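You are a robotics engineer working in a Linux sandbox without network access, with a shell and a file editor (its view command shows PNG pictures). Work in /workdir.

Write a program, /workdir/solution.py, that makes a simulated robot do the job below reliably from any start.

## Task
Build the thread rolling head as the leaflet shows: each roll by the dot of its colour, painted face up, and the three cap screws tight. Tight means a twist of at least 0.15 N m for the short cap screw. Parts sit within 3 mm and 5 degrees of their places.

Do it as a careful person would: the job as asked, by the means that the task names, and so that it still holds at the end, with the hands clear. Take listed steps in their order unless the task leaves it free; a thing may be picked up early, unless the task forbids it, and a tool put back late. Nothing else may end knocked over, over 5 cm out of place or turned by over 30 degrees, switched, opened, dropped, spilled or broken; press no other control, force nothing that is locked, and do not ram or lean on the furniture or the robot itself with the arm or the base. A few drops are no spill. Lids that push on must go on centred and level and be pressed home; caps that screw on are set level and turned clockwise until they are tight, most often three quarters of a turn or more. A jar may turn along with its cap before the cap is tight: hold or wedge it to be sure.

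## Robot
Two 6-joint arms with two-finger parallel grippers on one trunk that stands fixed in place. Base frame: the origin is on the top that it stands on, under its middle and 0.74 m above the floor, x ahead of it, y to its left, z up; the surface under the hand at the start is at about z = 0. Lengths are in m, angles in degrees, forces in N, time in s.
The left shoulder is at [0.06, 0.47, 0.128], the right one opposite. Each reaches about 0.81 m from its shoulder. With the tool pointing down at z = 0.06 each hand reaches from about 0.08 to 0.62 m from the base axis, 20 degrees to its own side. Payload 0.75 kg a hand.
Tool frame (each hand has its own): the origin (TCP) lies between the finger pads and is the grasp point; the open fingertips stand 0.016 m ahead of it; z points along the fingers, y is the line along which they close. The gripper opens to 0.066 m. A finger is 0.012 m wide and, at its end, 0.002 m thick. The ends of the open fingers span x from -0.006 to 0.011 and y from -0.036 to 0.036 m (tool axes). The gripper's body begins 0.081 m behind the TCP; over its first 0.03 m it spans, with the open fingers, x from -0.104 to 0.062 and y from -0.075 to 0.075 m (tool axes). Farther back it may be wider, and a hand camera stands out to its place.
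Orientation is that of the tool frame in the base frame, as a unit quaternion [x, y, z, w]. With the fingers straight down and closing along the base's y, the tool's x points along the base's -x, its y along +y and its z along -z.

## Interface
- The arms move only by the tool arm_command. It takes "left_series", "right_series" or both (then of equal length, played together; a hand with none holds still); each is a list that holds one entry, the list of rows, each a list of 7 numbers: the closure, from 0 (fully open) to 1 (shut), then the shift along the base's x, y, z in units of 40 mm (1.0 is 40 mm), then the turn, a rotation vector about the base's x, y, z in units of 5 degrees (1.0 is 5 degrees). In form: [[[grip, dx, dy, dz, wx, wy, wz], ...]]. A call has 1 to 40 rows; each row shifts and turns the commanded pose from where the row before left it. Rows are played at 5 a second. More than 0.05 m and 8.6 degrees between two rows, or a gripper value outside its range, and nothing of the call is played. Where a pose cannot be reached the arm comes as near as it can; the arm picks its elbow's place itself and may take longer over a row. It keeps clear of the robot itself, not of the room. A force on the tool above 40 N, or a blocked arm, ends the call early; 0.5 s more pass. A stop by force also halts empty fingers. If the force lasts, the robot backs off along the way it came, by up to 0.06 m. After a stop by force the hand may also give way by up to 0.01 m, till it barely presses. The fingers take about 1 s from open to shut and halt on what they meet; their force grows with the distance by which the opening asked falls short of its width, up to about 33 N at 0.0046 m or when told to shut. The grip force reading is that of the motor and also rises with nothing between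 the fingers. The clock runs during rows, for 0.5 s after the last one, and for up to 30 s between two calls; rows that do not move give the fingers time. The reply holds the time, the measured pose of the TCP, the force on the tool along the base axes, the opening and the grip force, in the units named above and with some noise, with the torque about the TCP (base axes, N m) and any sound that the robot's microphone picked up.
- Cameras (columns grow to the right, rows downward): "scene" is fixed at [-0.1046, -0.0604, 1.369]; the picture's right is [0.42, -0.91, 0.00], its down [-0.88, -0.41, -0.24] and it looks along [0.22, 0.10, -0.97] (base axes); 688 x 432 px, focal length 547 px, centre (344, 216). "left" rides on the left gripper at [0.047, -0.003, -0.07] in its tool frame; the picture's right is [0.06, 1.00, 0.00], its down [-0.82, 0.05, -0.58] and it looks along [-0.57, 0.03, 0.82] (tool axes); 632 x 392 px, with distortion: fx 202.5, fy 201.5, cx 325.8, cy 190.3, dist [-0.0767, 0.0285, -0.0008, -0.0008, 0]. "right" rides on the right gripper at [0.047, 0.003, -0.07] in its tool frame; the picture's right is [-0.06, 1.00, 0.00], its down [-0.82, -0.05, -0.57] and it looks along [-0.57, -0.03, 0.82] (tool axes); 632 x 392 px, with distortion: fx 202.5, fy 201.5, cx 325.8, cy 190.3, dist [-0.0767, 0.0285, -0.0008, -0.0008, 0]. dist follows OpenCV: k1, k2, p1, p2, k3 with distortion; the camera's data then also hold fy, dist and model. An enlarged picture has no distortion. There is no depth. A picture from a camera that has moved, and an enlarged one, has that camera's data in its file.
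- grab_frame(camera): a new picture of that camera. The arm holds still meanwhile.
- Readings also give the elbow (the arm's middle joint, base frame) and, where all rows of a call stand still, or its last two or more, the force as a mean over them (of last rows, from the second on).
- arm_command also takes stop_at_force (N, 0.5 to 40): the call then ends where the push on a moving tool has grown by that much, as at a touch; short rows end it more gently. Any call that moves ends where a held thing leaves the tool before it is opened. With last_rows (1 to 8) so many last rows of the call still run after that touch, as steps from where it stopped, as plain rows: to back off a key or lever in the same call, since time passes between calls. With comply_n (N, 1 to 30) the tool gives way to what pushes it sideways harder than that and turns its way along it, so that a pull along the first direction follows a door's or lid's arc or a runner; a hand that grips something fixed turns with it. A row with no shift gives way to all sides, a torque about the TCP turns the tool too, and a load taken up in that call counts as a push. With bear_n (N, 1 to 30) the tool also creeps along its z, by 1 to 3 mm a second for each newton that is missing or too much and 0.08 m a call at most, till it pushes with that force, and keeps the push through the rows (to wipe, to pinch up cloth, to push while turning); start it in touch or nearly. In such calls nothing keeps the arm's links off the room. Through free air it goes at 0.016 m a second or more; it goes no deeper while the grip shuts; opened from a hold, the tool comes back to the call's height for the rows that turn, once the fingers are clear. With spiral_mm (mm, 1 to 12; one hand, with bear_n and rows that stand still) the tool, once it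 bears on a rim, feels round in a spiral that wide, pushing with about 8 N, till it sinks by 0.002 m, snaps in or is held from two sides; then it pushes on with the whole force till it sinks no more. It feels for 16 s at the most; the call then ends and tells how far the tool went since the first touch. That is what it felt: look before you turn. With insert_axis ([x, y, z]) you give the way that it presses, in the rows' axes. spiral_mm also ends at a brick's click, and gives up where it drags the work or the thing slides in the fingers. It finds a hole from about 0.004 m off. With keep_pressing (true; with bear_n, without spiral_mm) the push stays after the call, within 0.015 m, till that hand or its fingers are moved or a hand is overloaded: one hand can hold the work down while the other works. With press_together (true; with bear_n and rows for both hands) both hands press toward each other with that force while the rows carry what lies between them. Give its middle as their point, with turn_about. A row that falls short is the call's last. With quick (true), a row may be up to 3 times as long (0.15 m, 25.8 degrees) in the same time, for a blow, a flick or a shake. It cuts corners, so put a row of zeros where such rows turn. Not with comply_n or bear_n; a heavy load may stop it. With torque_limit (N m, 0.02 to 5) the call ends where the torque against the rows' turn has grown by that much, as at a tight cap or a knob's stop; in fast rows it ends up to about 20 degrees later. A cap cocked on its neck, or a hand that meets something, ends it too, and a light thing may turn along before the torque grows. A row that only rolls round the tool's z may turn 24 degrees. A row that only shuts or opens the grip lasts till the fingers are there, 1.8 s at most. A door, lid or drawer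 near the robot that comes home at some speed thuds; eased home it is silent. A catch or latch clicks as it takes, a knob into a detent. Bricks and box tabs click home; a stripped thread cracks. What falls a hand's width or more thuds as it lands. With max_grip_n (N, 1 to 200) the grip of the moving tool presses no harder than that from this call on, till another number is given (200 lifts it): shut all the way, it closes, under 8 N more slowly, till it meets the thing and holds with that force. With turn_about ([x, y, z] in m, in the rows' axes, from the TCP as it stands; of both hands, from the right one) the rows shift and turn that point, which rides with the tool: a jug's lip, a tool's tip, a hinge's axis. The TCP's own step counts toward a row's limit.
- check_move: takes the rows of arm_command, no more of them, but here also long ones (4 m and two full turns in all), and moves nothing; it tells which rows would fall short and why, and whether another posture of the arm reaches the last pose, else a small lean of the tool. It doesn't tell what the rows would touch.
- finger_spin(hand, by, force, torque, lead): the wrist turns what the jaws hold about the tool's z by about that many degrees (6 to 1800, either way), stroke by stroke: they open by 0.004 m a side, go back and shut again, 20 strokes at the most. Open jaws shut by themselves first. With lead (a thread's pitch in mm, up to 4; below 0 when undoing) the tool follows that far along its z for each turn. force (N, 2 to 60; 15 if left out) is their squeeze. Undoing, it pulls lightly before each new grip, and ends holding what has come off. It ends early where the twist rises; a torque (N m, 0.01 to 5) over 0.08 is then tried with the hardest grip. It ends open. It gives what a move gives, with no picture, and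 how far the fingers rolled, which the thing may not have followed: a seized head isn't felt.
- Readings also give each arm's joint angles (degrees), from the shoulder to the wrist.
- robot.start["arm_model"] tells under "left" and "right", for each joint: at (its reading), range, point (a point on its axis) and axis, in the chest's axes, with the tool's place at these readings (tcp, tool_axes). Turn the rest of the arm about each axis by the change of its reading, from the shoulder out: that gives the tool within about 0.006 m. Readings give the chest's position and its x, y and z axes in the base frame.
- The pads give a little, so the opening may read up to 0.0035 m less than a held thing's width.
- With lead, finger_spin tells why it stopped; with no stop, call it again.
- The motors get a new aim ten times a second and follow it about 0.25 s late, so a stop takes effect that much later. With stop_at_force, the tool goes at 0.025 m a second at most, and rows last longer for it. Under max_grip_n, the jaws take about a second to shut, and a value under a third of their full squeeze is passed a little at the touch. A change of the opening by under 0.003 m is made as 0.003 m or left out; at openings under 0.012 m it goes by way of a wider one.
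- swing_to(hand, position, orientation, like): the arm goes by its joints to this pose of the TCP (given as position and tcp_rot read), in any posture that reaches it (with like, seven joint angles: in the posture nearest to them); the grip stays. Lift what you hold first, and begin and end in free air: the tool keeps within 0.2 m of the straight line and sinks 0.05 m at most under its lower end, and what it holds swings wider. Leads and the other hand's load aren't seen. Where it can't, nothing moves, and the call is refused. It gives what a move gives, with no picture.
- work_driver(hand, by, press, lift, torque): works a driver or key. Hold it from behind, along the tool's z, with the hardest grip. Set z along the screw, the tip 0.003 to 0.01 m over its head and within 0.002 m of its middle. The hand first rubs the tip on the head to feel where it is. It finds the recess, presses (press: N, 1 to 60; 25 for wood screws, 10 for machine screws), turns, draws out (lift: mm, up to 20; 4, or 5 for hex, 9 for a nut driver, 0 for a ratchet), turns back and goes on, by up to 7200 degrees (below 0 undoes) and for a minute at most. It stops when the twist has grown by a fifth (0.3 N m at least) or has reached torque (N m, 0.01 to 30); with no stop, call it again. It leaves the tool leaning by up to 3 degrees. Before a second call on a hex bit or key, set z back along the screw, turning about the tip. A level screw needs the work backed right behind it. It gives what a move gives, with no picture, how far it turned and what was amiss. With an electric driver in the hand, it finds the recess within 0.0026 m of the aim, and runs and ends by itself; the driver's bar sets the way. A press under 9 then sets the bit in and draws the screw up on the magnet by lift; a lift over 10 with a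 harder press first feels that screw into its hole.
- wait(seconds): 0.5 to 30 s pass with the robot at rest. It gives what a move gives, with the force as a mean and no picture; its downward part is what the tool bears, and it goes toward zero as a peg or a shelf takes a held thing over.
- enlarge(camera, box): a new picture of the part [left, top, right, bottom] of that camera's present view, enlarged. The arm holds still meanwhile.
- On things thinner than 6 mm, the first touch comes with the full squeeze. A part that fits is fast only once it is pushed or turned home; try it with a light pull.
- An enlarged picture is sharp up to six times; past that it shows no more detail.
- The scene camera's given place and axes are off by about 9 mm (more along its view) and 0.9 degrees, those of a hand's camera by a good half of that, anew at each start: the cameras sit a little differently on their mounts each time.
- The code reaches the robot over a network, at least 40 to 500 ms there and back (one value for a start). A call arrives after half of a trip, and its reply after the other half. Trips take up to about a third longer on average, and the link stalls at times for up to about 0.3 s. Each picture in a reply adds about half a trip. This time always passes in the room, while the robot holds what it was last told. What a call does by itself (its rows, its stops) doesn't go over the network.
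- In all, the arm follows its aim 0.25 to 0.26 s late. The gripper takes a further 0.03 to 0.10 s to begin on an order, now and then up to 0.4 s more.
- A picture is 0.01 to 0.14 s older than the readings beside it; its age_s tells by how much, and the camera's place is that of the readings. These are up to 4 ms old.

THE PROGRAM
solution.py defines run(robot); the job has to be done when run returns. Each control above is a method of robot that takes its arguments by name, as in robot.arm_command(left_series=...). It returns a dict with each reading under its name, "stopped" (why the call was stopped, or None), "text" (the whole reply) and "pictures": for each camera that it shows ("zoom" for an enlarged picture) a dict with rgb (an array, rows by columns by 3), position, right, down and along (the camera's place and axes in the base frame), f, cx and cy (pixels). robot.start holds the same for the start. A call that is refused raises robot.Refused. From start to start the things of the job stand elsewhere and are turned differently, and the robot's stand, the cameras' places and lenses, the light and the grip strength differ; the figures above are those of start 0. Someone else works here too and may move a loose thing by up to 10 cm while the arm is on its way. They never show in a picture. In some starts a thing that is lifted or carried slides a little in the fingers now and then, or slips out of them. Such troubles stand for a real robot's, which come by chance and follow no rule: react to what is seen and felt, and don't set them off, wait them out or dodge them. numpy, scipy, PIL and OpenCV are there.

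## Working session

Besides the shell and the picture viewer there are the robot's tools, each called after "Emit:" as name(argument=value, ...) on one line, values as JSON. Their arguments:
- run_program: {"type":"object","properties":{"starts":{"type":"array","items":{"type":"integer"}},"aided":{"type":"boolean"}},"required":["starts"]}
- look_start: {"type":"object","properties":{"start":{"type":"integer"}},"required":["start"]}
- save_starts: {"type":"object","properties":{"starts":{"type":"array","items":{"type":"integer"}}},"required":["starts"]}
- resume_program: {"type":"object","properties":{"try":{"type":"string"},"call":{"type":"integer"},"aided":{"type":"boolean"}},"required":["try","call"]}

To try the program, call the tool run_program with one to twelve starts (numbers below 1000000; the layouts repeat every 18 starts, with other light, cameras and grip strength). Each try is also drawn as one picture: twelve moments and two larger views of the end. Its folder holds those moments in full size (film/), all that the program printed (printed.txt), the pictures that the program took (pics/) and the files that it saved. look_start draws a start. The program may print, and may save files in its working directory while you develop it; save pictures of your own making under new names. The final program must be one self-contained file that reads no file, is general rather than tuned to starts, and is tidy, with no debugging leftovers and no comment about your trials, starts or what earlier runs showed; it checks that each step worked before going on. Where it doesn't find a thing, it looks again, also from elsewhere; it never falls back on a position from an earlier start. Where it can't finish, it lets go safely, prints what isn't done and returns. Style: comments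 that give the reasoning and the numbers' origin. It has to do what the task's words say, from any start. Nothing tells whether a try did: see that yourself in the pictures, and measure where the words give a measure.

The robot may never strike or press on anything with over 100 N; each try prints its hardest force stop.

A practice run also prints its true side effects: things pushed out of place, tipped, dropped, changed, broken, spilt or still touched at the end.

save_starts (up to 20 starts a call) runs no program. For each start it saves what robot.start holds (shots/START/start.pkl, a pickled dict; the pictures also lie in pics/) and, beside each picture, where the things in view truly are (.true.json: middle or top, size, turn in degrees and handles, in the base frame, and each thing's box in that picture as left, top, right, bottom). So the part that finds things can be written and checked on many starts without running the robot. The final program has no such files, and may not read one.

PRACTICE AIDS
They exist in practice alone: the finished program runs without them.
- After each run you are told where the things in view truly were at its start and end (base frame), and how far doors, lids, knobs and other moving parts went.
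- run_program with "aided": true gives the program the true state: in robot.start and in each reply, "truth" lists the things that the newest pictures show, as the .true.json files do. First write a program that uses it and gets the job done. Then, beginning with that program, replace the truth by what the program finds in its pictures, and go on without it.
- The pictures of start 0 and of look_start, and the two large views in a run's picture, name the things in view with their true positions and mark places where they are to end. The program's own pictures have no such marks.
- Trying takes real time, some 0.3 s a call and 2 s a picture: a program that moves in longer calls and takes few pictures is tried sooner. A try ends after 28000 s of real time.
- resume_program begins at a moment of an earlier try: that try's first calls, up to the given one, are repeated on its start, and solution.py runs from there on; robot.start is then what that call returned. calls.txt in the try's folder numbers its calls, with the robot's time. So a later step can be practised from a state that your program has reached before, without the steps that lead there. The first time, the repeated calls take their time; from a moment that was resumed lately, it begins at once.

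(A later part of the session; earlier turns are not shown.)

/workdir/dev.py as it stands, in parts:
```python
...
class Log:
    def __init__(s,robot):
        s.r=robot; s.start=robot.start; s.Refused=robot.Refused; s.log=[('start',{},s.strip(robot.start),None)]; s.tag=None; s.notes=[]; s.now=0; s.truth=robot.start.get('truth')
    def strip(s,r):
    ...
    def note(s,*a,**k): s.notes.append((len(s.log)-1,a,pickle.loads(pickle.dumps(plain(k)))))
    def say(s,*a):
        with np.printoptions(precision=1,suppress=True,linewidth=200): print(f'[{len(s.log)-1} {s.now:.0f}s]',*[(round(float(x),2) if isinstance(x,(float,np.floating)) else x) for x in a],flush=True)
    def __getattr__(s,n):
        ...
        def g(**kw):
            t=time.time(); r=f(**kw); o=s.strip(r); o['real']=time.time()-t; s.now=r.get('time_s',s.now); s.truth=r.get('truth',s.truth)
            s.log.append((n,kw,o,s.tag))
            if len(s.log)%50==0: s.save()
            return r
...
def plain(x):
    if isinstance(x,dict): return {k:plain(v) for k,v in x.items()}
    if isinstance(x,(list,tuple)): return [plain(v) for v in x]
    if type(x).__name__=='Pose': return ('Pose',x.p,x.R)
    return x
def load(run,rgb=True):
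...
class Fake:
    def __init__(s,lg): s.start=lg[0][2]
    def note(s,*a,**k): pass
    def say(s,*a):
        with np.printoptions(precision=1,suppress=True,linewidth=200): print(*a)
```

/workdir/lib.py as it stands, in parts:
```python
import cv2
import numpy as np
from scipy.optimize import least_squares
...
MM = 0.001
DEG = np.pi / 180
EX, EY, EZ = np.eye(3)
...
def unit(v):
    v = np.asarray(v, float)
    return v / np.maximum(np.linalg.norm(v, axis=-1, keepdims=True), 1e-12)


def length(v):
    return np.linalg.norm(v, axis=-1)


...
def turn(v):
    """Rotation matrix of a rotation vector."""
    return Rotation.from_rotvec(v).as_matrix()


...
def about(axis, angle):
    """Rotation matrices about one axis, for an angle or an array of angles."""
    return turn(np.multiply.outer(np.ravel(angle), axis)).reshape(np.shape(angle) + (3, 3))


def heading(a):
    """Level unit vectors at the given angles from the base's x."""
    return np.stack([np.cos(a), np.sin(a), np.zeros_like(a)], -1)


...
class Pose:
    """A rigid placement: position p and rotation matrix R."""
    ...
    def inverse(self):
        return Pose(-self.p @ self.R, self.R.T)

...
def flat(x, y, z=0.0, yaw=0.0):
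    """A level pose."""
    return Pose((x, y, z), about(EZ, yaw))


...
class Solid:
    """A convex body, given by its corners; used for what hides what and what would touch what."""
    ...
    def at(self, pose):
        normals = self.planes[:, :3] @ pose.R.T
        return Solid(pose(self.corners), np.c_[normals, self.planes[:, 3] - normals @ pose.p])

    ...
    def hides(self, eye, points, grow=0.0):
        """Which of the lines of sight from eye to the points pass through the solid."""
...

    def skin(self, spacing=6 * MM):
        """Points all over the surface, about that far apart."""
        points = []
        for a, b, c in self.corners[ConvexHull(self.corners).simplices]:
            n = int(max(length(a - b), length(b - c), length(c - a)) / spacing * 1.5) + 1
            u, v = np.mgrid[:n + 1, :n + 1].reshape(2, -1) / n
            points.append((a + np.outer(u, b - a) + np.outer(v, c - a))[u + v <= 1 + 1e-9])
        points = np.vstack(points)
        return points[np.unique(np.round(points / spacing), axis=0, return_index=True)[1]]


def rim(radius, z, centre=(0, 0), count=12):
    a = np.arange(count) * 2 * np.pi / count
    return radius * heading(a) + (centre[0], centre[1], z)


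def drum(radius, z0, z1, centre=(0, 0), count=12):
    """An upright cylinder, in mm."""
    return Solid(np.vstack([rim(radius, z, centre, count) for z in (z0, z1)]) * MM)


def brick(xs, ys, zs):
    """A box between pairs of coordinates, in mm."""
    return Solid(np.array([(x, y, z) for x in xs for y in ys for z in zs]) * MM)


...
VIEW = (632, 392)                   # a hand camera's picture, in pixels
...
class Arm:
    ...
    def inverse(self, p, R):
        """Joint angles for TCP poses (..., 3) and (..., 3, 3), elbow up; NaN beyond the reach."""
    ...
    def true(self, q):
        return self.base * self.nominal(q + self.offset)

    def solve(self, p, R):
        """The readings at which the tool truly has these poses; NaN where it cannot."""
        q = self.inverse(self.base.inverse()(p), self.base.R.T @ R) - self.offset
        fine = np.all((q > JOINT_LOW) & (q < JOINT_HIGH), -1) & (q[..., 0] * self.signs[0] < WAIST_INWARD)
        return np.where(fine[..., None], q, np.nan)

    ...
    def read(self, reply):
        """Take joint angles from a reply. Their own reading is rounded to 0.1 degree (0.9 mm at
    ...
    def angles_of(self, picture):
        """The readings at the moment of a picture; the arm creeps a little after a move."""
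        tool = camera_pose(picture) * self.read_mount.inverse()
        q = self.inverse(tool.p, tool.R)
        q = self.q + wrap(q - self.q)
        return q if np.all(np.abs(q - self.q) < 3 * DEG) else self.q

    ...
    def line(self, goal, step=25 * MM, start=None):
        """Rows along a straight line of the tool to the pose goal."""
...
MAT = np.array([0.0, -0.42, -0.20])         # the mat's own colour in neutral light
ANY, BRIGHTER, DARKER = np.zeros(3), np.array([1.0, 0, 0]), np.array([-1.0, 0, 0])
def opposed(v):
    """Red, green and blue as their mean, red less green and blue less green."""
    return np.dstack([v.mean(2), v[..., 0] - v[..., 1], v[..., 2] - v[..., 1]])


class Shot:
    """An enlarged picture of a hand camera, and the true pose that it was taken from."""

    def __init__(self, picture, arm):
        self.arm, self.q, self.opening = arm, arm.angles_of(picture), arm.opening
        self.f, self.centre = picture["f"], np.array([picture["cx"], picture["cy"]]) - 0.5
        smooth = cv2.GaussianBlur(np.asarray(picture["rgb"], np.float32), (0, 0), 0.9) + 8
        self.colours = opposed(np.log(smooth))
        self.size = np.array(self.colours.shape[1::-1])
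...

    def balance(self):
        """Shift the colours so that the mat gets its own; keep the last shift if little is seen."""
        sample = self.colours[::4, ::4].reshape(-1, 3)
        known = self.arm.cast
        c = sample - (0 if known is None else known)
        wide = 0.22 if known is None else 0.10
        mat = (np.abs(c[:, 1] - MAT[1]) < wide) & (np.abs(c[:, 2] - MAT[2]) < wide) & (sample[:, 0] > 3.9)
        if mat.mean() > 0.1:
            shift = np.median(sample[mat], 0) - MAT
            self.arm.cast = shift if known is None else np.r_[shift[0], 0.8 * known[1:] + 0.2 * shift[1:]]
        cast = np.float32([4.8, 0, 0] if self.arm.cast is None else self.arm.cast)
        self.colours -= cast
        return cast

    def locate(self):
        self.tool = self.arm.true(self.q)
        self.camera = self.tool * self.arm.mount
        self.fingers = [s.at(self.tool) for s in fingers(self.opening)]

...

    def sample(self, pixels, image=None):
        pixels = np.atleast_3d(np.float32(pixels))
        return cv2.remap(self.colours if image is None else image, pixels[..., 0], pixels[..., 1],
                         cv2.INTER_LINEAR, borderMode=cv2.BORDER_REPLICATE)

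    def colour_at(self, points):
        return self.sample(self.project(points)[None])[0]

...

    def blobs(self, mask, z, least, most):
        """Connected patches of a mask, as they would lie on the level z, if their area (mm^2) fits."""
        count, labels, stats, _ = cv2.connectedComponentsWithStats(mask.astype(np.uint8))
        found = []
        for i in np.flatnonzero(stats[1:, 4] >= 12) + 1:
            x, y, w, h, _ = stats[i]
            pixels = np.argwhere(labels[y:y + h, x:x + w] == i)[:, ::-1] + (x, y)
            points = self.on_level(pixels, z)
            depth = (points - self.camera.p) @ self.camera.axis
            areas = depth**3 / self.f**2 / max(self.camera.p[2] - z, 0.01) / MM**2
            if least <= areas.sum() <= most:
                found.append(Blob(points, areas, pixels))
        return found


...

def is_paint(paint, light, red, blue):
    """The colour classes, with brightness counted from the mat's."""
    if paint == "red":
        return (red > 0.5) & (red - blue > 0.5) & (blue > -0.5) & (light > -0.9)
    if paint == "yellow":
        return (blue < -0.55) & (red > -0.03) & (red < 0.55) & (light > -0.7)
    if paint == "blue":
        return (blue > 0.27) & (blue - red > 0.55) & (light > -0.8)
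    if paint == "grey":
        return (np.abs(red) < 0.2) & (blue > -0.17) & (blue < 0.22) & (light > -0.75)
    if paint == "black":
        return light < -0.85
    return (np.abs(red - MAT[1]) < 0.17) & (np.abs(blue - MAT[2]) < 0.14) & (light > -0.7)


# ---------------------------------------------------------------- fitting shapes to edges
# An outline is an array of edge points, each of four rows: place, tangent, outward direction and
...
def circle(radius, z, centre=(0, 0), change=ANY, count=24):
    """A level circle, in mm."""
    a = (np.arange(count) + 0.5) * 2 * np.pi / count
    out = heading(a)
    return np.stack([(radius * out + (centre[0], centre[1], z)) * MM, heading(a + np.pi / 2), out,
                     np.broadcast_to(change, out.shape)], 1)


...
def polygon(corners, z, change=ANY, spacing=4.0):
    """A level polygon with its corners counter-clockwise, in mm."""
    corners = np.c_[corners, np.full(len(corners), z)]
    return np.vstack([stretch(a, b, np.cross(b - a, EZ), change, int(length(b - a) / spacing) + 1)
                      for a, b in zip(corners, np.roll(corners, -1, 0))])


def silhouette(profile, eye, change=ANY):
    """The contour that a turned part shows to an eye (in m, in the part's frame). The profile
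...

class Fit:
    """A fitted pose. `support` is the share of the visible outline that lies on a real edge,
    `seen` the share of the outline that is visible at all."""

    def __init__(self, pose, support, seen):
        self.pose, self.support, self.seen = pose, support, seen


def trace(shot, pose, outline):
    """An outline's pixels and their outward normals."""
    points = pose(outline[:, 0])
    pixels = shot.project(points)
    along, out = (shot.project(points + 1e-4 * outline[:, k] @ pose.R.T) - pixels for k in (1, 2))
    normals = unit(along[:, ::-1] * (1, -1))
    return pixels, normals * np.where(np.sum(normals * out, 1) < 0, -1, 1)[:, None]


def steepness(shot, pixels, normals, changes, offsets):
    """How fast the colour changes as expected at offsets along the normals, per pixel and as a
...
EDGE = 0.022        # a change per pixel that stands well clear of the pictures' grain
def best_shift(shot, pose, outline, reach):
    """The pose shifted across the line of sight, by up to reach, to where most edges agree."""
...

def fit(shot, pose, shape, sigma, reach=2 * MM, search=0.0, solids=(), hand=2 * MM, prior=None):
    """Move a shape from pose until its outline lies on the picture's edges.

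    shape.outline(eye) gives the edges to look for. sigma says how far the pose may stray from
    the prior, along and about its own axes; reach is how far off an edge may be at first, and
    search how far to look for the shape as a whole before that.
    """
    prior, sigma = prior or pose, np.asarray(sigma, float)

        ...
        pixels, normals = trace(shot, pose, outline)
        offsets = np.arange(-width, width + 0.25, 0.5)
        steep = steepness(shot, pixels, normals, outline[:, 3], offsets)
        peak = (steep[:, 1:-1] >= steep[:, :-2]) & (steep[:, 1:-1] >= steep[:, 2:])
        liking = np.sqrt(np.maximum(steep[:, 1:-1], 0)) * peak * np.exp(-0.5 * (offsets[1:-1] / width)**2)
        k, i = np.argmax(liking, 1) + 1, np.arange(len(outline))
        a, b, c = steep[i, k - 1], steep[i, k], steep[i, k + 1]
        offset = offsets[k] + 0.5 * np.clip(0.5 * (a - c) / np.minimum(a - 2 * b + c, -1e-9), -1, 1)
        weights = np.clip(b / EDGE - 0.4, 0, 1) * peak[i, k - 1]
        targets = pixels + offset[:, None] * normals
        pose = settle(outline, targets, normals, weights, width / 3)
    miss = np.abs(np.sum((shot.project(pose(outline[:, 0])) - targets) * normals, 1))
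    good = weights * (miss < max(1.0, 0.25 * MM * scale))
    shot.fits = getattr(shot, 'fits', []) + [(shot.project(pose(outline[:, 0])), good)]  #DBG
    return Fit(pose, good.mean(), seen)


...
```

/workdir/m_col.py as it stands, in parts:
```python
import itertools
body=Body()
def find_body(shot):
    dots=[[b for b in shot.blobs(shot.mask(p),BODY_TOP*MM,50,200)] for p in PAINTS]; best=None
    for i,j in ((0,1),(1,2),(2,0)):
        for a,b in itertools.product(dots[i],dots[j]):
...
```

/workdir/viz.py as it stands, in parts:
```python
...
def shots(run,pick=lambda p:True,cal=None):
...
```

View /workdir/v/a.png

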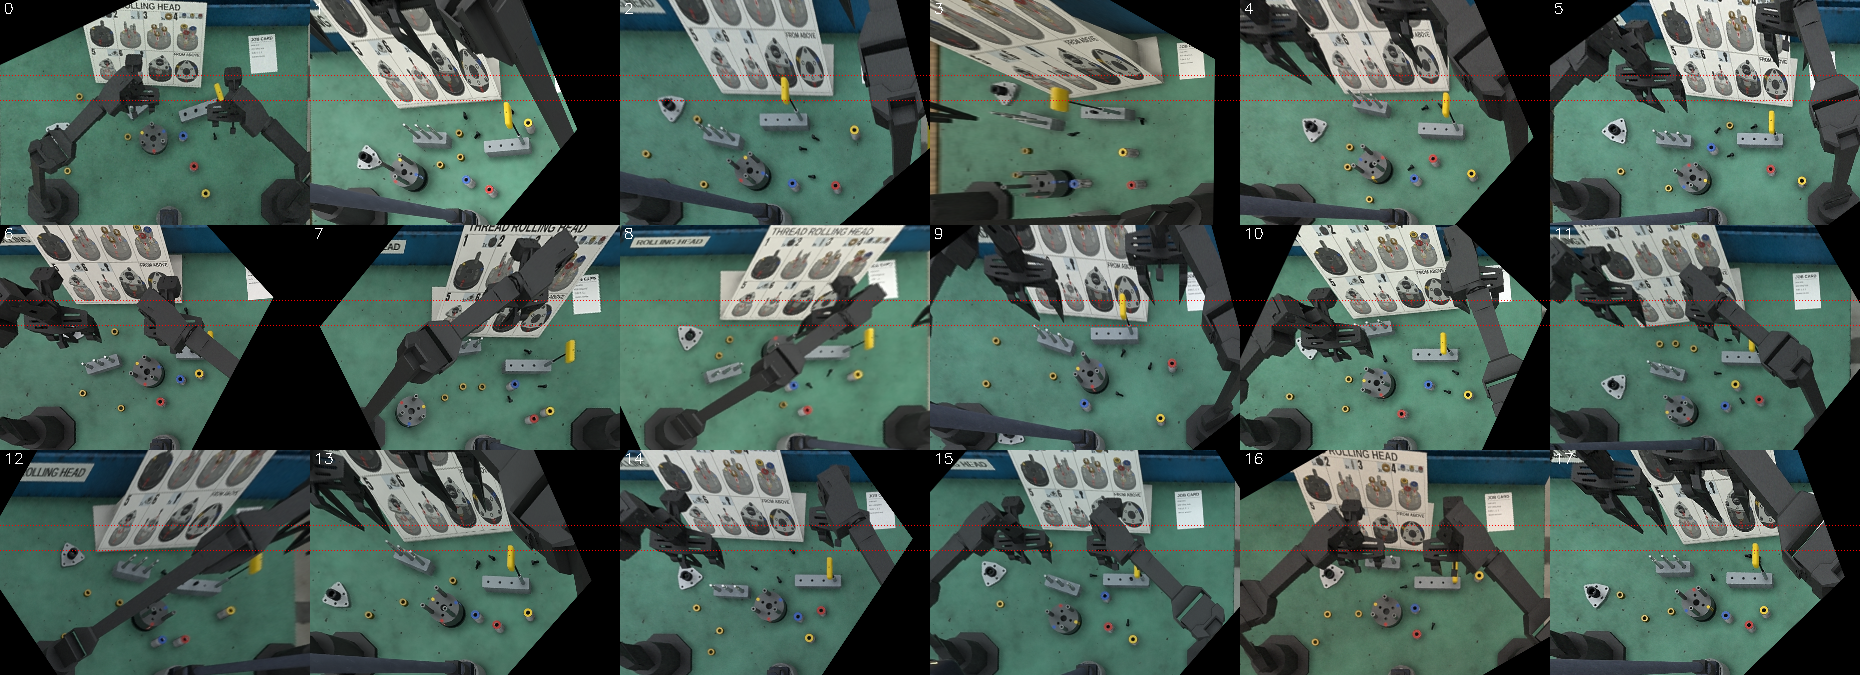

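```bash
cd /workdir
python3 - <<'E'
s=open('src/p2_vision.py').read()
a=s.index('class Shot:'); b=s.index('    def balance')
s=s[:a]+'''class View:
    """What a hand's camera would see with the tool at some pose."""

    def __init__(self, arm, tool):
        self.arm, self.opening, self.held = arm, arm.opening, arm.held
        self.f, self.size = arm.lens["f"], np.array(VIEW)
        self.centre = self.size / 2
        self.locate(tool)

    def locate(self, tool):
        self.tool, self.camera = tool, tool * self.arm.mount
        self.fingers = [s.at(tool) for s in fingers(self.opening)]
        self.load = [s.at(tool) for s in self.held.solids] if self.held else []
        self.margin = (1.2 if self.arm.calibrated else 9) * MM      # round the fingers

    def project(self, points):
        v = (np.asarray(points) - self.camera.p) @ self.camera.R
        return v[..., :2] / np.maximum(v[..., 2:], 1e-3) * self.f + self.centre

    def rays(self, pixels):
        v = (np.asarray(pixels, float) - self.centre) / self.f
        return unit(np.concatenate([v, np.ones_like(v[..., :1])], -1) @ self.camera.R.T)

    def on_level(self, pixels, z):
        """Where the pixels' lines of sight meet the level z."""
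        rays = self.rays(pixels)
        return self.camera.p + rays * (z - self.camera.p[2]) / np.minimum(rays[..., 2:], -0.05)

    def scale(self, point):
        """Pixels per metre at a point."""
        return self.f / max((point - self.camera.p) @ self.camera.axis, 0.02)

    def sees(self, points, solids=(), past_load=False):
        """Which points are in the picture and not hidden by the hand, its load or the solids."""
        pixels = self.project(points)
        seen = np.all((pixels > 3) & (pixels < self.size - 4), -1)
        for solid in self.fingers + ([] if past_load else self.load):
            seen &= ~solid.hides(self.camera.p, points, self.margin)
        for solid in solids:
            seen &= ~solid.hides(self.camera.p, points)
        return seen

    def visible(self, shape, pose, solids=(), past_load=False):
        """The visible edge points of a shape, and their share of its outline."""
        outline = shape.outline(pose.inverse()(self.camera.p))
        seen = self.sees(pose(outline[:, 0]), list(solids) + [s.at(pose) for s in shape.hiding], past_load)
        return outline[seen], seen.mean()


class Shot(View):
    """An enlarged picture of a hand's camera."""

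    def __init__(self, picture, arm):
        self.q = arm.angles_of(picture)
        super().__init__(arm, arm.true(self.q))
        self.f, self.centre = picture["f"], np.array([picture["cx"], picture["cy"]]) - 0.5
        smooth = cv2.GaussianBlur(np.asarray(picture["rgb"], np.float32), (0, 0), 0.9) + 8
        self.size = np.array(smooth.shape[1::-1])
        self.colours = opposed(np.log(smooth))
        _, red, blue = self.balance()
        # Edges are located on plain values: in logarithms they would shift toward the dark side.
        self.plain = opposed(smooth / np.exp(np.float32([red, 0, blue])))
        self.rgb = picture["rgb"]; self.fits = []; arm.robot.shot(self)  #DBG

'''+s[b:]
a=s.index('    def locate(self):'); b=s.index('    def sample(')
s=s[:a]+s[b:]
a=s.index('    def colour_at('); b=s.index('    def blobs(')
s=s[:a]+'''    def share(self, paint, points, solids=(), past_load=False):
        """The share of the points in view that have this colour; NaN if hardly any are in view."""
        seen = self.sees(points, solids, past_load)
        if seen.mean() < 0.25:
            return np.nan
        return is_paint(paint, self.sample(self.project(points[seen])[None])[0]).mean()

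    def mask(self, paint):
        """The pixels of one colour, but for those on the hand and its load."""
        free = np.ones(self.size[::-1], np.uint8)
        for solid in self.fingers + self.load:
            front = solid.corners[(solid.corners - self.camera.p) @ self.camera.axis > 0.015]
            hull = cv2.convexHull(np.clip(self.project(front), -9000, 9000).astype(np.int32))
            cv2.fillConvexPoly(free, hull, 0)
        free = cv2.distanceTransform(free, cv2.DIST_L2, 3) > self.scale(self.tool.p) * self.margin
        return is_paint(paint, self.colours) & free

'''+s[b:]
a=s.index('def is_paint('); b=s.index('# ---------------------------------------------------------------- fitting')
s=s[:a]+'''def is_paint(paint, colours):
    """The colour classes, with brightness counted from the mat's."""
    light, red, blue = np.moveaxis(colours, -1, 0)
    if paint == "red":
        return (red > 0.5) & (red - blue > 0.5) & (blue > -0.5) & (light > -0.9)
    if paint == "yellow":
        return (blue < -0.5) & (red > -0.03) & (red < 0.55) & (light > -0.6)
    if paint == "blue":
        return (blue > 0.27) & (blue - red > 0.55) & (light > -0.8)
    if paint == "grey":
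        return (np.abs(red) < 0.2) & (blue > -0.14) & (blue < 0.22) & (light > -0.6)
    if paint == "pale":
        return (np.abs(red) < 0.2) & (blue > -0.14) & (blue < 0.22) & (light > -0.1)
    if paint == "black":
        return light < -0.7
    return (np.abs(red - MAT[1]) < 0.17) & (np.abs(blue - MAT[2]) < 0.14) & (light > -0.7)


'''+s[b:]
a=s.index('class Fit:'); b=s.index('def trace(')
s=s[:a]+s[b:]
a=s.index('def fit(')
s=s[:a]+'''def fit(shot, shape, start, sigma, reach=2 * MM, search=0.0, solids=(), in_hand=False):
    """Move a shape from the pose start until its outline lies on the picture's edges.

    sigma says how far it may stray along and about the base's axes (in hand: the tool's). reach
    is how far off an edge may be at first, search how far to look for the shape as a whole before
    that. The solids may hide pieces of it.
    """
    sigma, pivot = np.asarray(sigma, float), start(shape.middle)
    axes = shot.tool.R if in_hand else np.eye(3)

    def placed(x):
        R = turn(axes @ x[3:])
        return Pose(pivot + axes @ x[:3] + R @ (start.p - pivot), R @ start.R)

    def misses(x):
        return np.sum((shot.project(placed(x)(outline[:, 0])) - targets) * normals, 1)

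    def improved(x, weights, soft):
        """One Gauss-Newton step toward the targets; misses above soft (px) count for little."""
        base = misses(x)
        J = np.stack([(misses(x + 1e-5 * e) - base) / 1e-5 for e in np.eye(6)], 1)
        step = np.zeros(6)
        for k in range(4):
            w = weights / (1 + ((base + J @ step) / (soft * (2 if k == 0 else 1)))**2) / max(soft, 1)**2
            step = -np.linalg.solve(J.T @ (J * w[:, None]) + np.diag(sigma**-2), J.T @ (w * base) + x / sigma**2)
        return x + step

    x, scale = np.zeros(6), shot.scale(pivot)
    for width in [0] * bool(search) + list(np.geomspace(max(reach * scale, 2.5), max(0.4 * MM * scale, 2.0), 4)):
        outline, seen = shot.visible(shape, placed(x), solids, in_hand)
        if len(outline) < 8:
            return Thing(shape, start, 0.0, seen)
        pixels, normals = trace(shot, placed(x), outline)
        if not width:
            targets = pixels + best_shift(shot, start, outline, search)
            x = improved(x, 1e3, 30)
            continue
        # Each edge point goes for the steepest change near it, located between the samples.
        offsets = np.arange(-width, width + 0.25, 0.5)
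        steep = steepness(shot, pixels, normals, outline[:, 3], offsets)
        peak = (steep[:, 1:-1] >= steep[:, :-2]) & (steep[:, 1:-1] >= steep[:, 2:])
        liking = np.sqrt(np.maximum(steep[:, 1:-1], 0)) * peak * np.exp(-0.5 * (offsets[1:-1] / width)**2)
        k, i = np.argmax(liking, 1) + 1, np.arange(len(outline))
        a, b, c = steep[i, k - 1], steep[i, k], steep[i, k + 1]
        offset = offsets[k] + 0.5 * np.clip(0.5 * (a - c) / np.minimum(a - 2 * b + c, -1e-9), -1, 1)
        weights = np.clip(b / edge_for(scale) - 0.4, 0, 1) * peak[i, k - 1]
        targets = pixels + offset[:, None] * normals
        x = improved(x, weights, width / 3)
    good = weights * (np.abs(misses(x)) < max(1.0, 0.3 * MM * scale))
    shot.fits.append((shot.project(placed(x)(outline[:, 0])), good))  #DBG
    return Thing(shape, placed(x), good.mean(), seen, scale)
'''
s=s.replace("b / edge_for(scale)","b / EDGE")
open('src/p2_vision.py','w').write(s)
s=open('src/p0_head.py').read()
s=s.replace("import cv2\n","import itertools\nfrom functools import cached_property\n\nimport cv2\n")
s=s.replace("def drum(radius, z0, z1, centre=(0, 0), count=12):","def drum(radius, z0, z1, centre=(0, 0), count=16):")
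s=s.replace('''    def skin(self''','''    def with_shadow(self):
        """The solid with all that lies under it."""
        return Solid(np.vstack([self.corners, self.corners * (1, 1, 0) - 0.05 * EZ]))

    def skin(self''')
open('src/p0_head.py','w').write(s)
s=open('dev.py').read()
s=s.replace("""print(f'[{len(s.log)-1} {s.now:.0f}s]',*[(round(float(x),2) if isinstance(x,(float,np.floating)) else x) for x in a],flush=True)""","""print(f'[{len(s.log)-1} {s.now:.0f}s]',*[(round(float(x),2) if isinstance(x,(float,np.floating)) else x) for x in a],flush=True,file=s.out)
    def shot(s,sh): s.flush(); s.last=(len(s.log)-1,sh)
    def flush(s):
        if s.last: s.notes.append((s.last[0],('fits',),dict(fits=[(p.astype('f4'),g.astype('f2')) for p,g in s.last[1].fits[-8:]],held=plain(s.last[1].held and (s.last[1].held.shape.name,s.last[1].held.pose)))))""")
s=s.replace("s.now=0;","s.now=0; s.last=None; s.out=open('say.txt','w');")
s=s.replace("    def note(s,*a,**k): pass\n","    def note(s,*a,**k): pass\n    def shot(s,sh): pass\n")
open('dev.py','w').write(s)
E
cat > src/p3_shapes.py <<'E'


# ---------------------------------------------------------------- shapes
# Sizes are in mm, measured on close pictures. Each part's frame has its origin in the middle of
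# its underside and z up, as the part sits in the finished head.

def taper(*sections):
    """A solid through rectangles, each given as z, (x from, to), (y from, to), in mm."""
    return Solid(np.array([(x, y, z) for z, xs, ys in sections for x in xs for y in ys]) * MM)


# The hand in the tool frame. The fingers close in toward their tips, so that is where they pinch.
FINGER = taper((16, (-2, 9), (0, 2.5)), (-35, (-24, 24), (4, 24)), (-52, (-30, 28), (6, 28)),
               (-81, (-22, 22), (8, 28)))
PINCH = np.array([3.0, 0, 13]) * MM
HAND = [brick((-24, 24), (-75, 75), (-111, -79)),           # the rail
        brick((20, 64), (-12, 12), (-90, -64)),             # the camera
        brick((-110, -20), (-26, 26), (-140, -88)),         # the housing opposite it
        drum(38, -240, -110, count=8)]                      # the wrist


def fingers(opening):
    return [FINGER.at(Pose(side * opening / 2 * EY, np.diag([1, side, 1]))) for side in (1, -1)]


class Shape:
    """What a kind of thing looks like and what room it takes.

    top and under are the edges on its upper and lower faces, profile is that of a turned part
    (contour: how its colour differs from the mat's), and hiding are solids that may hide its own
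    edges. A part to be handled has the width that the fingers grip, at the height grip.
    """

    def __init__(self, name, solids, top=(), under=(), profile=None, contour=ANY, hiding=(), width=0, grip=0):
        self.name, self.solids, self.hiding = name, list(solids), list(hiding)
        self.top, self.under = (np.vstack([np.zeros((0, 4, 3)), *edges]) for edges in (top, under))
        self.profile, self.contour = profile, contour
        self.width, self.grip = width * MM, grip * MM * EZ
        self.corners = np.vstack([s.corners for s in self.solids])
        self.height = self.corners[:, 2].max()
        self.middle = self.height / 2 * EZ

    def outline(self, eye):
        edges = [self.top[self.top[:, 0, 2] < eye[2]], self.under[self.under[:, 0, 2] > eye[2]]]
        return np.vstack(edges + ([silhouette(self.profile, eye, self.contour)] if self.profile else []))

    @cached_property
    def skin(self):
        return np.vstack([s.skin(5 * MM) for s in self.solids])


class Thing:
    """A shape at a pose. If it comes from a picture, support is the share of its visible outline
    that lies on real edges, seen the share that is visible, and scale the pixels per metre."""

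    def __init__(self, shape, pose, support=0.0, seen=0.0, scale=0.0):
        self.shape, self.pose, self.support, self.seen = shape, pose, support, seen
        self.quality = support**2 * seen * scale
        self.centre = pose(shape.middle)

    @cached_property
    def solids(self):
        return [s.at(self.pose) for s in self.shape.solids]

    @cached_property
    def obstacles(self):
        """Its solids down to the bench: what is clear of these can go straight up."""
        return [s.with_shadow() for s in self.solids]


BODY_TOP, POST_TOP = 34.0, 69.2
JOURNAL, SPINDLE_LENGTH, RING_HEIGHT, ROLL_HEIGHT, PLATE_TOP, SHANK = 13.0, 61.0, 8.5, 26.0, 8.0, 20.0
BLOCK_TOP, BLOCK_FLOOR = 22.0, 5.0
THIRDS = np.arange(3) * 2 * np.pi / 3
PAINTS = ("red", "blue", "yellow")      # the dots, counter-clockwise from the body's x
DOTS, SEATS, POSTS = (r * heading(THIRDS)[:, :2] for r in (49, 28, -45))
# The way from grey or green toward each colour: brightness, red less green, blue less green.
TOWARD = {"red": unit([0, 1, 0.1]), "blue": unit([0, -0.3, 1]), "yellow": unit([0.3, 0.4, -0.9]),
          "grey": unit([0, 0.9, 0.4])}

BODY = Shape("body", [drum(57, 0, BODY_TOP)] + [drum(7.7, BODY_TOP, POST_TOP, c) for c in POSTS],
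             top=[circle(55.85, BODY_TOP, count=72), circle(12.8, BODY_TOP, change=BRIGHTER)]
             + [circle(6.0, BODY_TOP, c, -TOWARD[paint]) for c, paint in zip(DOTS, PAINTS)]
             + [circle(6.05, BODY_TOP, c, BRIGHTER) for c in SEATS]
             + [circle(r, POST_TOP, c, change) for c in POSTS for r, change in ((7.5, DARKER), (4.85, BRIGHTER))],
             hiding=[drum(8, BODY_TOP, POST_TOP - 1, c) for c in POSTS])

SPINDLE = Shape("spindle", [drum(7, JOURNAL, 48), drum(5, 0, SPINDLE_LENGTH)],
                top=[circle(3.8, SPINDLE_LENGTH)], under=[circle(3.8, 0)],
                profile=[(0, 0), (3.8, 0), (4.9, 1.1), (4.9, 13), (6.2, 13), (6.9, 13.7), (6.9, 47.3), (6.2, 48),
                         (4.9, 48), (4.9, 59.9), (3.8, 61), (0, 61)],
                hiding=[drum(6.7, 14, 47), drum(4.7, 1.5, 59.5)], width=13.8, grip=35)

RING = Shape("ring", [drum(13, 0, RING_HEIGHT)],
             top=[circle(12.5, RING_HEIGHT, change=-TOWARD["yellow"], count=40),
                  circle(8.0, RING_HEIGHT, change=TOWARD["yellow"], count=40)], width=25.8, grip=5)

ROLLS = [Shape(paint + " roll", [drum(18, 0, ROLL_HEIGHT)],
               top=[circle(15.45, ROLL_HEIGHT, change=-TOWARD[paint], count=48),
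                    circle(8.5, ROLL_HEIGHT, change=TOWARD[paint], count=40)],
               under=[circle(7.2, 0, change=BRIGHTER, count=40)],
               profile=[(0, 0), (15.6, 0), (17.9, 2.5), (17.9, 23.5), (15.6, 26), (0, 26)],
               contour=-TOWARD["grey"], width=35.8, grip=17) for paint in PAINTS]

# A flat corner beside each spindle's hole, a blunt one round each screw's.
PLATE_CORNERS = np.array([(about(EZ, a + b) @ (x, y, 0))[:2] for a in THIRDS for b, x, y in
                          ((0, 40.1, 0), (np.pi / 3, 53.9, -6), (np.pi / 3, 55.55, 0), (np.pi / 3, 53.9, 6))])
PLATE = Shape("plate", [Solid(np.array([(*c, z) for c in PLATE_CORNERS for z in (0, PLATE_TOP)]) * MM),
                        drum(18.2, PLATE_TOP, 22)],
              top=[polygon(PLATE_CORNERS, PLATE_TOP, DARKER)] + [circle(4.75, PLATE_TOP, c, BRIGHTER) for c in POSTS]
              + [circle(5.45, PLATE_TOP, c, BRIGHTER) for c in SEATS],
              profile=[(0, PLATE_TOP), (18.1, PLATE_TOP), (18.1, 22), (0, 22)], contour=BRIGHTER,
              hiding=[drum(17.6, PLATE_TOP + 0.5, 21.5)], width=36.2, grip=14)

SCREW = Shape("screw", [drum(6.6, SHANK, 28), drum(4, 0, SHANK)],
              profile=[(0, 0), (2.4, 0), (3.75, 1.5), (3.75, 20), (6.1, 20), (6.45, 20.3), (6.45, 27.6), (6.05, 28),
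                       (0, 28)],
              contour=BRIGHTER, hiding=[drum(6.2, 20.4, 27.5), drum(3.5, 1.5, 20)], width=12.9, grip=24)


def block(name, half, holes, more=()):
    """A block with clipped corners, 44 mm wide; holes are its places for parts, along its x."""
    corners = [(half, -19), (half, 19), (half - 3, 22), (3 - half, 22),
               (-half, 19), (-half, -19), (3 - half, -22), (half - 3, -22)]
    shape = Shape(name, [brick((-half, half), (-22, 22), (0, BLOCK_TOP)), *more], [polygon(corners, BLOCK_TOP, DARKER)])
    shape.half, shape.holes = half * MM, [Pose(np.array([x, 0, BLOCK_FLOOR]) * MM) for x in holes]
    return shape


SPINDLE_BLOCK = block("spindle block", 65.8, (-44, 0, 44))
# The hex key stands in a tube at the +x end, its handle across the block; it may lean a little.
KEY = np.array([66, 0, 116]) * MM
SCREW_BLOCK = block("screw block", 87.8, (-66, -22, 22),
                    [drum(8, BLOCK_TOP, 105, (66, 0)), brick((54, 78), (-39, 39), (104, 126))])
# The leaflet leans back from its front edge (along y) on a stand.
LEAFLET = Shape("leaflet", [taper((0, (-3, 200), (-225, 225)), (3, (-3, 200), (-225, 225)), (260, (170, 200), (-225, 225)))])
# The robot's own trunk, and the stand of either arm.
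TRUNK = Shape("trunk", [drum(62, 0, 600, count=8)])
STAND = Shape("arm's stand", [drum(112, 0, 15, count=12), drum(75, 0, 130, count=8)])


def resting(shape, place, yaw=0.0, tilt=0.0):
    """The pose of a shape that rests on the bench with its middle over place, its top tilted
    toward yaw."""
    R = about(EZ, yaw) @ about(EY, tilt)
    middle = R @ shape.middle
    return Pose((place[0] - middle[0], place[1] - middle[1], -(shape.corners @ R[2]).min()), R)


SCREW_TILT = 81 * DEG       # a lying screw rests on the rim of its head and on its tip
E
cat > src/p4_find.py <<'E'


# ---------------------------------------------------------------- finding things in a picture
# Colour patches propose places; a thing counts as found where its outline then fits the edges.

ON_BENCH = (0.02, 0.02, 1.0 * MM, 0.15 * DEG, 0.15 * DEG, 0.3)      # how a resting thing may stray
AT_LEVEL = (0.02, 0.02, 0.15 * MM, 0.1 * DEG, 0.1 * DEG, 0.3)       # one too small to tell its distance
ANYHOW = (0.02, 0.02, 0.02, 0.1, 0.1, 0.1)


def best_of(things, least_support, least_seen=0.3):
    """The best supported of some fits as a list of one, or an empty list."""
    things = [t for t in things if t.support >= least_support and t.seen >= least_seen]
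    return sorted(things, key=lambda t: t.support * t.seen**0.3)[-1:]


def refit(shot, shape, pose, sigma, reach, solids=()):
    """A coarse fit and a fine one after it."""
    coarse = fit(shot, shape, pose, sigma, reach, solids=solids)
    if sigma is not ANYHOW:         # the second fit must not stray from the level any farther
        coarse.pose.p[2] = pose.p[2]
    return fit(shot, shape, coarse.pose, sigma, 1.5 * MM, solids=solids) if coarse.support > 0.12 else coarse


def find_body(shot, shape=BODY, rolls=0):
    """The body by any two of its coloured marks: the dots, and the rolls that it carries."""
    marks = [[(np.r_[dot, BODY_TOP] * MM, 45, 200)] for dot in DOTS]
    for i in range(rolls):
        marks[i].append((np.r_[SEATS[i], BODY_TOP + RING_HEIGHT + ROLL_HEIGHT] * MM, 300, 750))
    seen = [[(mark, blob.centre) for mark, least, most in own for blob in shot.blobs(shot.mask(paint), mark[2], least, most)]
            for paint, own in zip(PAINTS, marks)]
    found = []
    for first, second in itertools.combinations(seen, 2):
        for (mark_a, a), (mark_b, b) in itertools.product(first, second):
            model, apart = (mark_b - mark_a)[:2], (b - a)[:2]
            size = length(model) / length(apart)
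            if abs(size - 1) > 0.17:
                continue
            R = about(EZ, np.arctan2(*apart[::-1]) - np.arctan2(*model[::-1]))
            middle = (a + b) / 2
            if not shot.arm.calibrated:             # the marks' spacing tells the distance better
                middle = shot.camera.p + (middle - shot.camera.p) * size
            pose = Pose(middle - R @ (mark_a + mark_b) / 2, R)
            found.append(refit(shot, shape, pose, ON_BENCH if shot.arm.calibrated else ANYHOW, 5 * MM))
    return best_of(found, 0.55)


def find_annuli(shot, shape, paint, area):
    """Rings and upright rolls, by their coloured faces of that area (mm^2)."""
    found = []
    for blob in shot.blobs(shot.mask(paint), shape.height, 0.5 * area, 1.9 * area):
        thing = refit(shot, shape, resting(shape, blob.centre), ON_BENCH, 4 * MM)
        face = thing.pose(rim(shape.width * 0.37, shape.height))
        if shot.share(paint, face) > 0.7:
            found += best_of([thing], 0.62, 0.5)
    return found


def find_plate(shot):
    """The plate by its black boss amid pale metal; its turn is found by trying."""
    found = []
    for blob in shot.blobs(shot.mask("black"), 17 * MM, 300, 2200):
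        around = blob.centre * (1, 1, 0) + rim(31 * MM, PLATE_TOP * MM, count=24)
        if shot.share("pale", around) > 0.35:
            found += [refit(shot, PLATE, resting(PLATE, blob.centre, yaw * DEG), ON_BENCH, 6 * MM)
                      for yaw in range(0, 120, 15)]
    return best_of(found, 0.55, 0.45)


def find_lying_screws(shot):
    found = []
    for blob in shot.blobs(shot.mask("black"), 5 * MM, 130, 600):
        if 20 * MM < blob.length < 48 * MM and shot.share("mat", blob.centre + rim(21 * MM, 0, count=24)) > 0.5:
            found += best_of([refit(shot, SCREW, resting(SCREW, blob.centre, blob.yaw + back, SCREW_TILT), AT_LEVEL, 3 * MM)
                              for back in (0, np.pi)], 0.55, 0.7)
    return found


def find_blocks(shot):
    """Both blocks, by their pale tops; the screw block's +x end is the one under the yellow handle."""
    found = []
    for blob in shot.blobs(shot.mask("pale"), BLOCK_TOP * MM, 2500, 14000):
        if not (blob.length > 0.09 and 0.025 < blob.width < 0.075):
            continue
        fits = []
        along = heading(blob.yaw)
        ends = np.percentile(blob.points @ along, (0.5, 99.5)) - blob.centre @ along
        for shape in (SPINDLE_BLOCK, SCREW_BLOCK):
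            for shift in (ends[0] + shape.half, ends[1] - shape.half):      # one end may be hidden
                fits.append(refit(shot, shape, resting(shape, blob.centre + shift * along, blob.yaw), ON_BENCH, 8 * MM))
        for thing in best_of(fits, 0.55, 0.9):
            if thing.shape is SPINDLE_BLOCK:
                found.append(thing)
                continue
            handle = KEY + np.outer(np.linspace(-0.025, 0.025, 9), EY)
            for pose in (thing.pose, thing.pose * flat(0, 0, 0, np.pi)):
                if shot.share("yellow", pose(handle)) > 0.5:
                    found.append(Thing(SCREW_BLOCK, pose, thing.support, thing.seen, shot.scale(thing.centre)))
    return found


def find_standing(shot, holder):
    """The spindles or screws that stand in a block's holes."""
    found = []
    for hole in holder.shape.holes:
        pose = holder.pose * hole
        if holder.shape is SPINDLE_BLOCK:
            thing = fit(shot, SPINDLE, pose, (1 * MM, 1 * MM) + AT_LEVEL[2:], 2.5 * MM, solids=holder.solids)
            found += best_of([thing], 0.45, 0.25)
        elif shot.share("black", pose(rim(5 * MM, SCREW.height)), holder.solids[1:]) > 0.7:
            thing = fit(shot, SCREW, pose, (1 * MM, 1 * MM) + AT_LEVEL[2:], 2.5 * MM, solids=holder.solids)
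            found += best_of([thing], 0.55, 0.2)
    return found


def find_leaflet(shots):
    """The leaflet by its front edge: the longest straight line, about across the bench, at which
    the mat turns to paper. It stands behind the parts, more than 0.42 m out."""
    x, y = np.meshgrid(np.arange(0.42, 0.68, 2 * MM), np.arange(-0.4, 0.6, 5 * MM), indexing="ij")
    grid, edge = np.dstack([x, y, 0 * x]), np.zeros(x.shape, bool)
    for shot in shots:
        colours = shot.sample(shot.project(grid))
        seen = shot.sees(grid.reshape(-1, 3)).reshape(x.shape)
        mat, paper = (is_paint(paint, colours) & seen for paint in ("mat", "pale"))
        edge[4:-4] |= mat[:-8] & paper[5:-3] & ~paper[4:-4] & ~mat[8:]
    points, lines = grid[edge], []
    for yaw in np.arange(-20, 20) * DEG:
        for distance in np.arange(0.40, 0.70, 2 * MM):
            lines.append((np.abs(points @ heading(yaw) - distance) < 4 * MM, yaw, distance))
    on, yaw, distance = max(lines, key=lambda line: line[0].sum())
    if on.sum() < 30:
        return []
    across = np.percentile(points[on] @ heading(yaw + np.pi / 2), (1, 99))
    # Where less than its width was seen, it may stand either way from that.
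    return [Thing(LEAFLET, flat(0, 0, 0, yaw) * flat(distance, middle), 1, 1, 1)
            for middle in (across[0] + 0.21, across[1] - 0.21)]


def find_loose(shot):
    """All the parts and blocks on the bench that a picture shows."""
    found = find_annuli(shot, RING, "yellow", 290) + find_plate(shot) + find_lying_screws(shot) + find_blocks(shot)
    for shape, paint in zip(ROLLS, PAINTS):
        found += find_annuli(shot, shape, paint, 520)
    return found
E
cat src/p*.py > lib.py; cat > t1.py <<'E'
from viz import *
import sys
SH={'ring':RING,'red thread':ROLLS[0],'blue thread':ROLLS[1],'yellow thread':ROLLS[2],'plate':PLATE,'cap screw':SCREW,'spindle block':SPINDLE_BLOCK,'roll spindle':SPINDLE,'hex key':SCREW_BLOCK,'body':BODY}
def truth_things(T):
    o=[]
    for t in T:
        for k,s in SH.items():
            if k in t['name']:
                c=np.array(t['centre'])
                if not any(s is s2 and length(c-c2)<.01 for s2,c2,_ in o): o.append((s,c,t))
    return o
def where(f): return f.pose(KEY) if f.shape is SCREW_BLOCK else f.centre
if __name__=='__main__':
  for run in sys.argv[1:]:
    lg,notes,A,S=shots(run,lambda p:p['tag']=='survey'); TT=truth_things(lg[0][2]['truth']); t0=time.time(); hits=[[] for _ in TT]; false=[]
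    for k,s in enumerate(S):
        F=find_loose(s)+find_body(s)
        for b in [f for f in F if 'block' in f.shape.name]: F+=find_standing(s,b)
        for f in F:
            d=[length((where(f)-c)[:2]) if sh is f.shape else 9 for sh,c,_ in TT]; i=np.argmin(d)
            if d[i]<.016: hits[i].append(f.support)
            else: false.append(f"{f.shape.name}@{k}({f.centre[0]:.2f},{f.centre[1]:.2f}) {f.support:.2f}")
    Lf=find_leaflet(S)
    print(run[5:],f'{time.time()-t0:.1f}s','leaf',[(round(l.pose.p[0],3).item(),round(l.pose.p[1],2).item()) for l in Lf],' '.join(f"{sh.name[:2]+sh.name[-1]}{len(h)}" for (sh,c,_),h in zip(TT,hits)),'MISS',[(sh.name,c[:2].tolist()) for (sh,c,_),h in zip(TT,hits) if not h],'FALSE',false)
E
python3 t1.py runs/007_start[0-7]
```

```text
007_start0 1.5s leaf [(0.539, 0.08), (0.539, 0.09)] boy2 spe2 rig2 rel4 spe2 rig1 yel3 spe2 rig3 bll3 ple1 scw0 scw0 scw5 sck1 spk2 MISS [('screw', [0.412, -0.061]), ('screw', [0.426, -0.103])] FALSE ['spindle block@0(0.42,-0.10) 0.88', 'spindle block@9(0.44,-0.15) 0.82', 'spindle@9(0.45,-0.19) 0.59']
007_start1 1.8s leaf [(0.512, -0.15), (0.494, 0.1)] boy2 spe2 rig3 rel2 spe2 rig2 yel2 spe2 rig3 bll2 ple1 scw2 scw2 scw6 sck0 MISS [('screw block', [0.313, -0.203])] FALSE ['spindle block@2(0.30,-0.11) 0.86', 'spindle block@2(0.34,0.17) 0.97', 'spindle block@9(0.31,-0.12) 0.85', 'spindle block@9(0.34,0.16) 0.97', 'spindle block@11(0.31,-0.13) 0.83']
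007_start2 1.7s leaf [(0.484, -0.01), (0.484, -0.0)] boy2 spe2 rig1 rel1 spe2 rig4 yel1 spe2 rig3 bll2 ple1 scw3 scw5 scw5 sck1 spk2 MISS [] FALSE []
007_start3 1.5s leaf [(0.55, -0.15), (0.534, -0.06)] boy2 spe1 rig2 rel0 spe1 rig2 yel5 spe1 rig4 bll2 ple1 scw3 scw0 scw4 sck1 spk1 MISS [('red roll', [0.154, -0.174]), ('screw', [0.436, -0.03])] FALSE ['spindle block@0(0.44,-0.03) 0.85']
007_start4 1.9s leaf [(0.535, 0.04), (0.535, 0.04)] boy4 spe2 rig4 rel6 spe2 rig2 yel2 spe2 rig5 bll2 ple2 scw4 scw3 scw5 sck0 spk2 MISS [('screw block', [0.365, -0.212])] FALSE ['spindle block@1(0.58,0.23) 0.55', 'spindle@1(0.63,0.23) 0.52', 'spindle block@8(0.37,-0.18) 0.67', 'spindle block@9(0.37,-0.12) 0.85']
007_start5 1.7s leaf [(0.484, -0.09), (0.484, -0.09)] boy2 spe2 rig2 rel3 spe2 rig2 yel2 spe2 rig3 bll2 ple2 scw3 scw2 scw5 sck0 spk2 MISS [('screw block', [0.32, -0.246])] FALSE ['spindle block@8(0.32,-0.20) 0.82', 'spindle@8(0.32,-0.24) 0.52']
007_start6 1.6s leaf [(0.572, 0.15), (0.572, 0.14)] boy2 spe2 rig2 rel2 spe2 rig2 yel4 spe2 rig2 bll3 ple2 scw2 scw0 scw2 sck1 MISS [('screw', [0.37, -0.108])] FALSE ['spindle block@2(0.32,0.25) 1.00', 'spindle block@4(0.32,0.25) 0.90']
007_start7 2.0s leaf [(0.44, -0.02), (0.44, -0.02)] boy2 spe0 rig3 rel2 spe0 rig3 yel1 spe0 rig3 bll6 ple5 scw3 scw5 scw2 sck0 spk0 MISS [('spindle', [0.384, 0.113]), ('spindle', [0.389, 0.07]), ('spindle', [0.395, 0.026]), ('screw block', [0.32, -0.246]), ('spindle block', [0.389, 0.07])] FALSE ['spindle block@8(0.32,-0.20) 0.82', 'spindle@8(0.32,-0.24) 0.53', 'spindle block@10(0.32,-0.20) 0.83', 'spindle@10(0.32,-0.25) 0.71', 'spindle block@11(0.32,-0.16) 0.85']
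```

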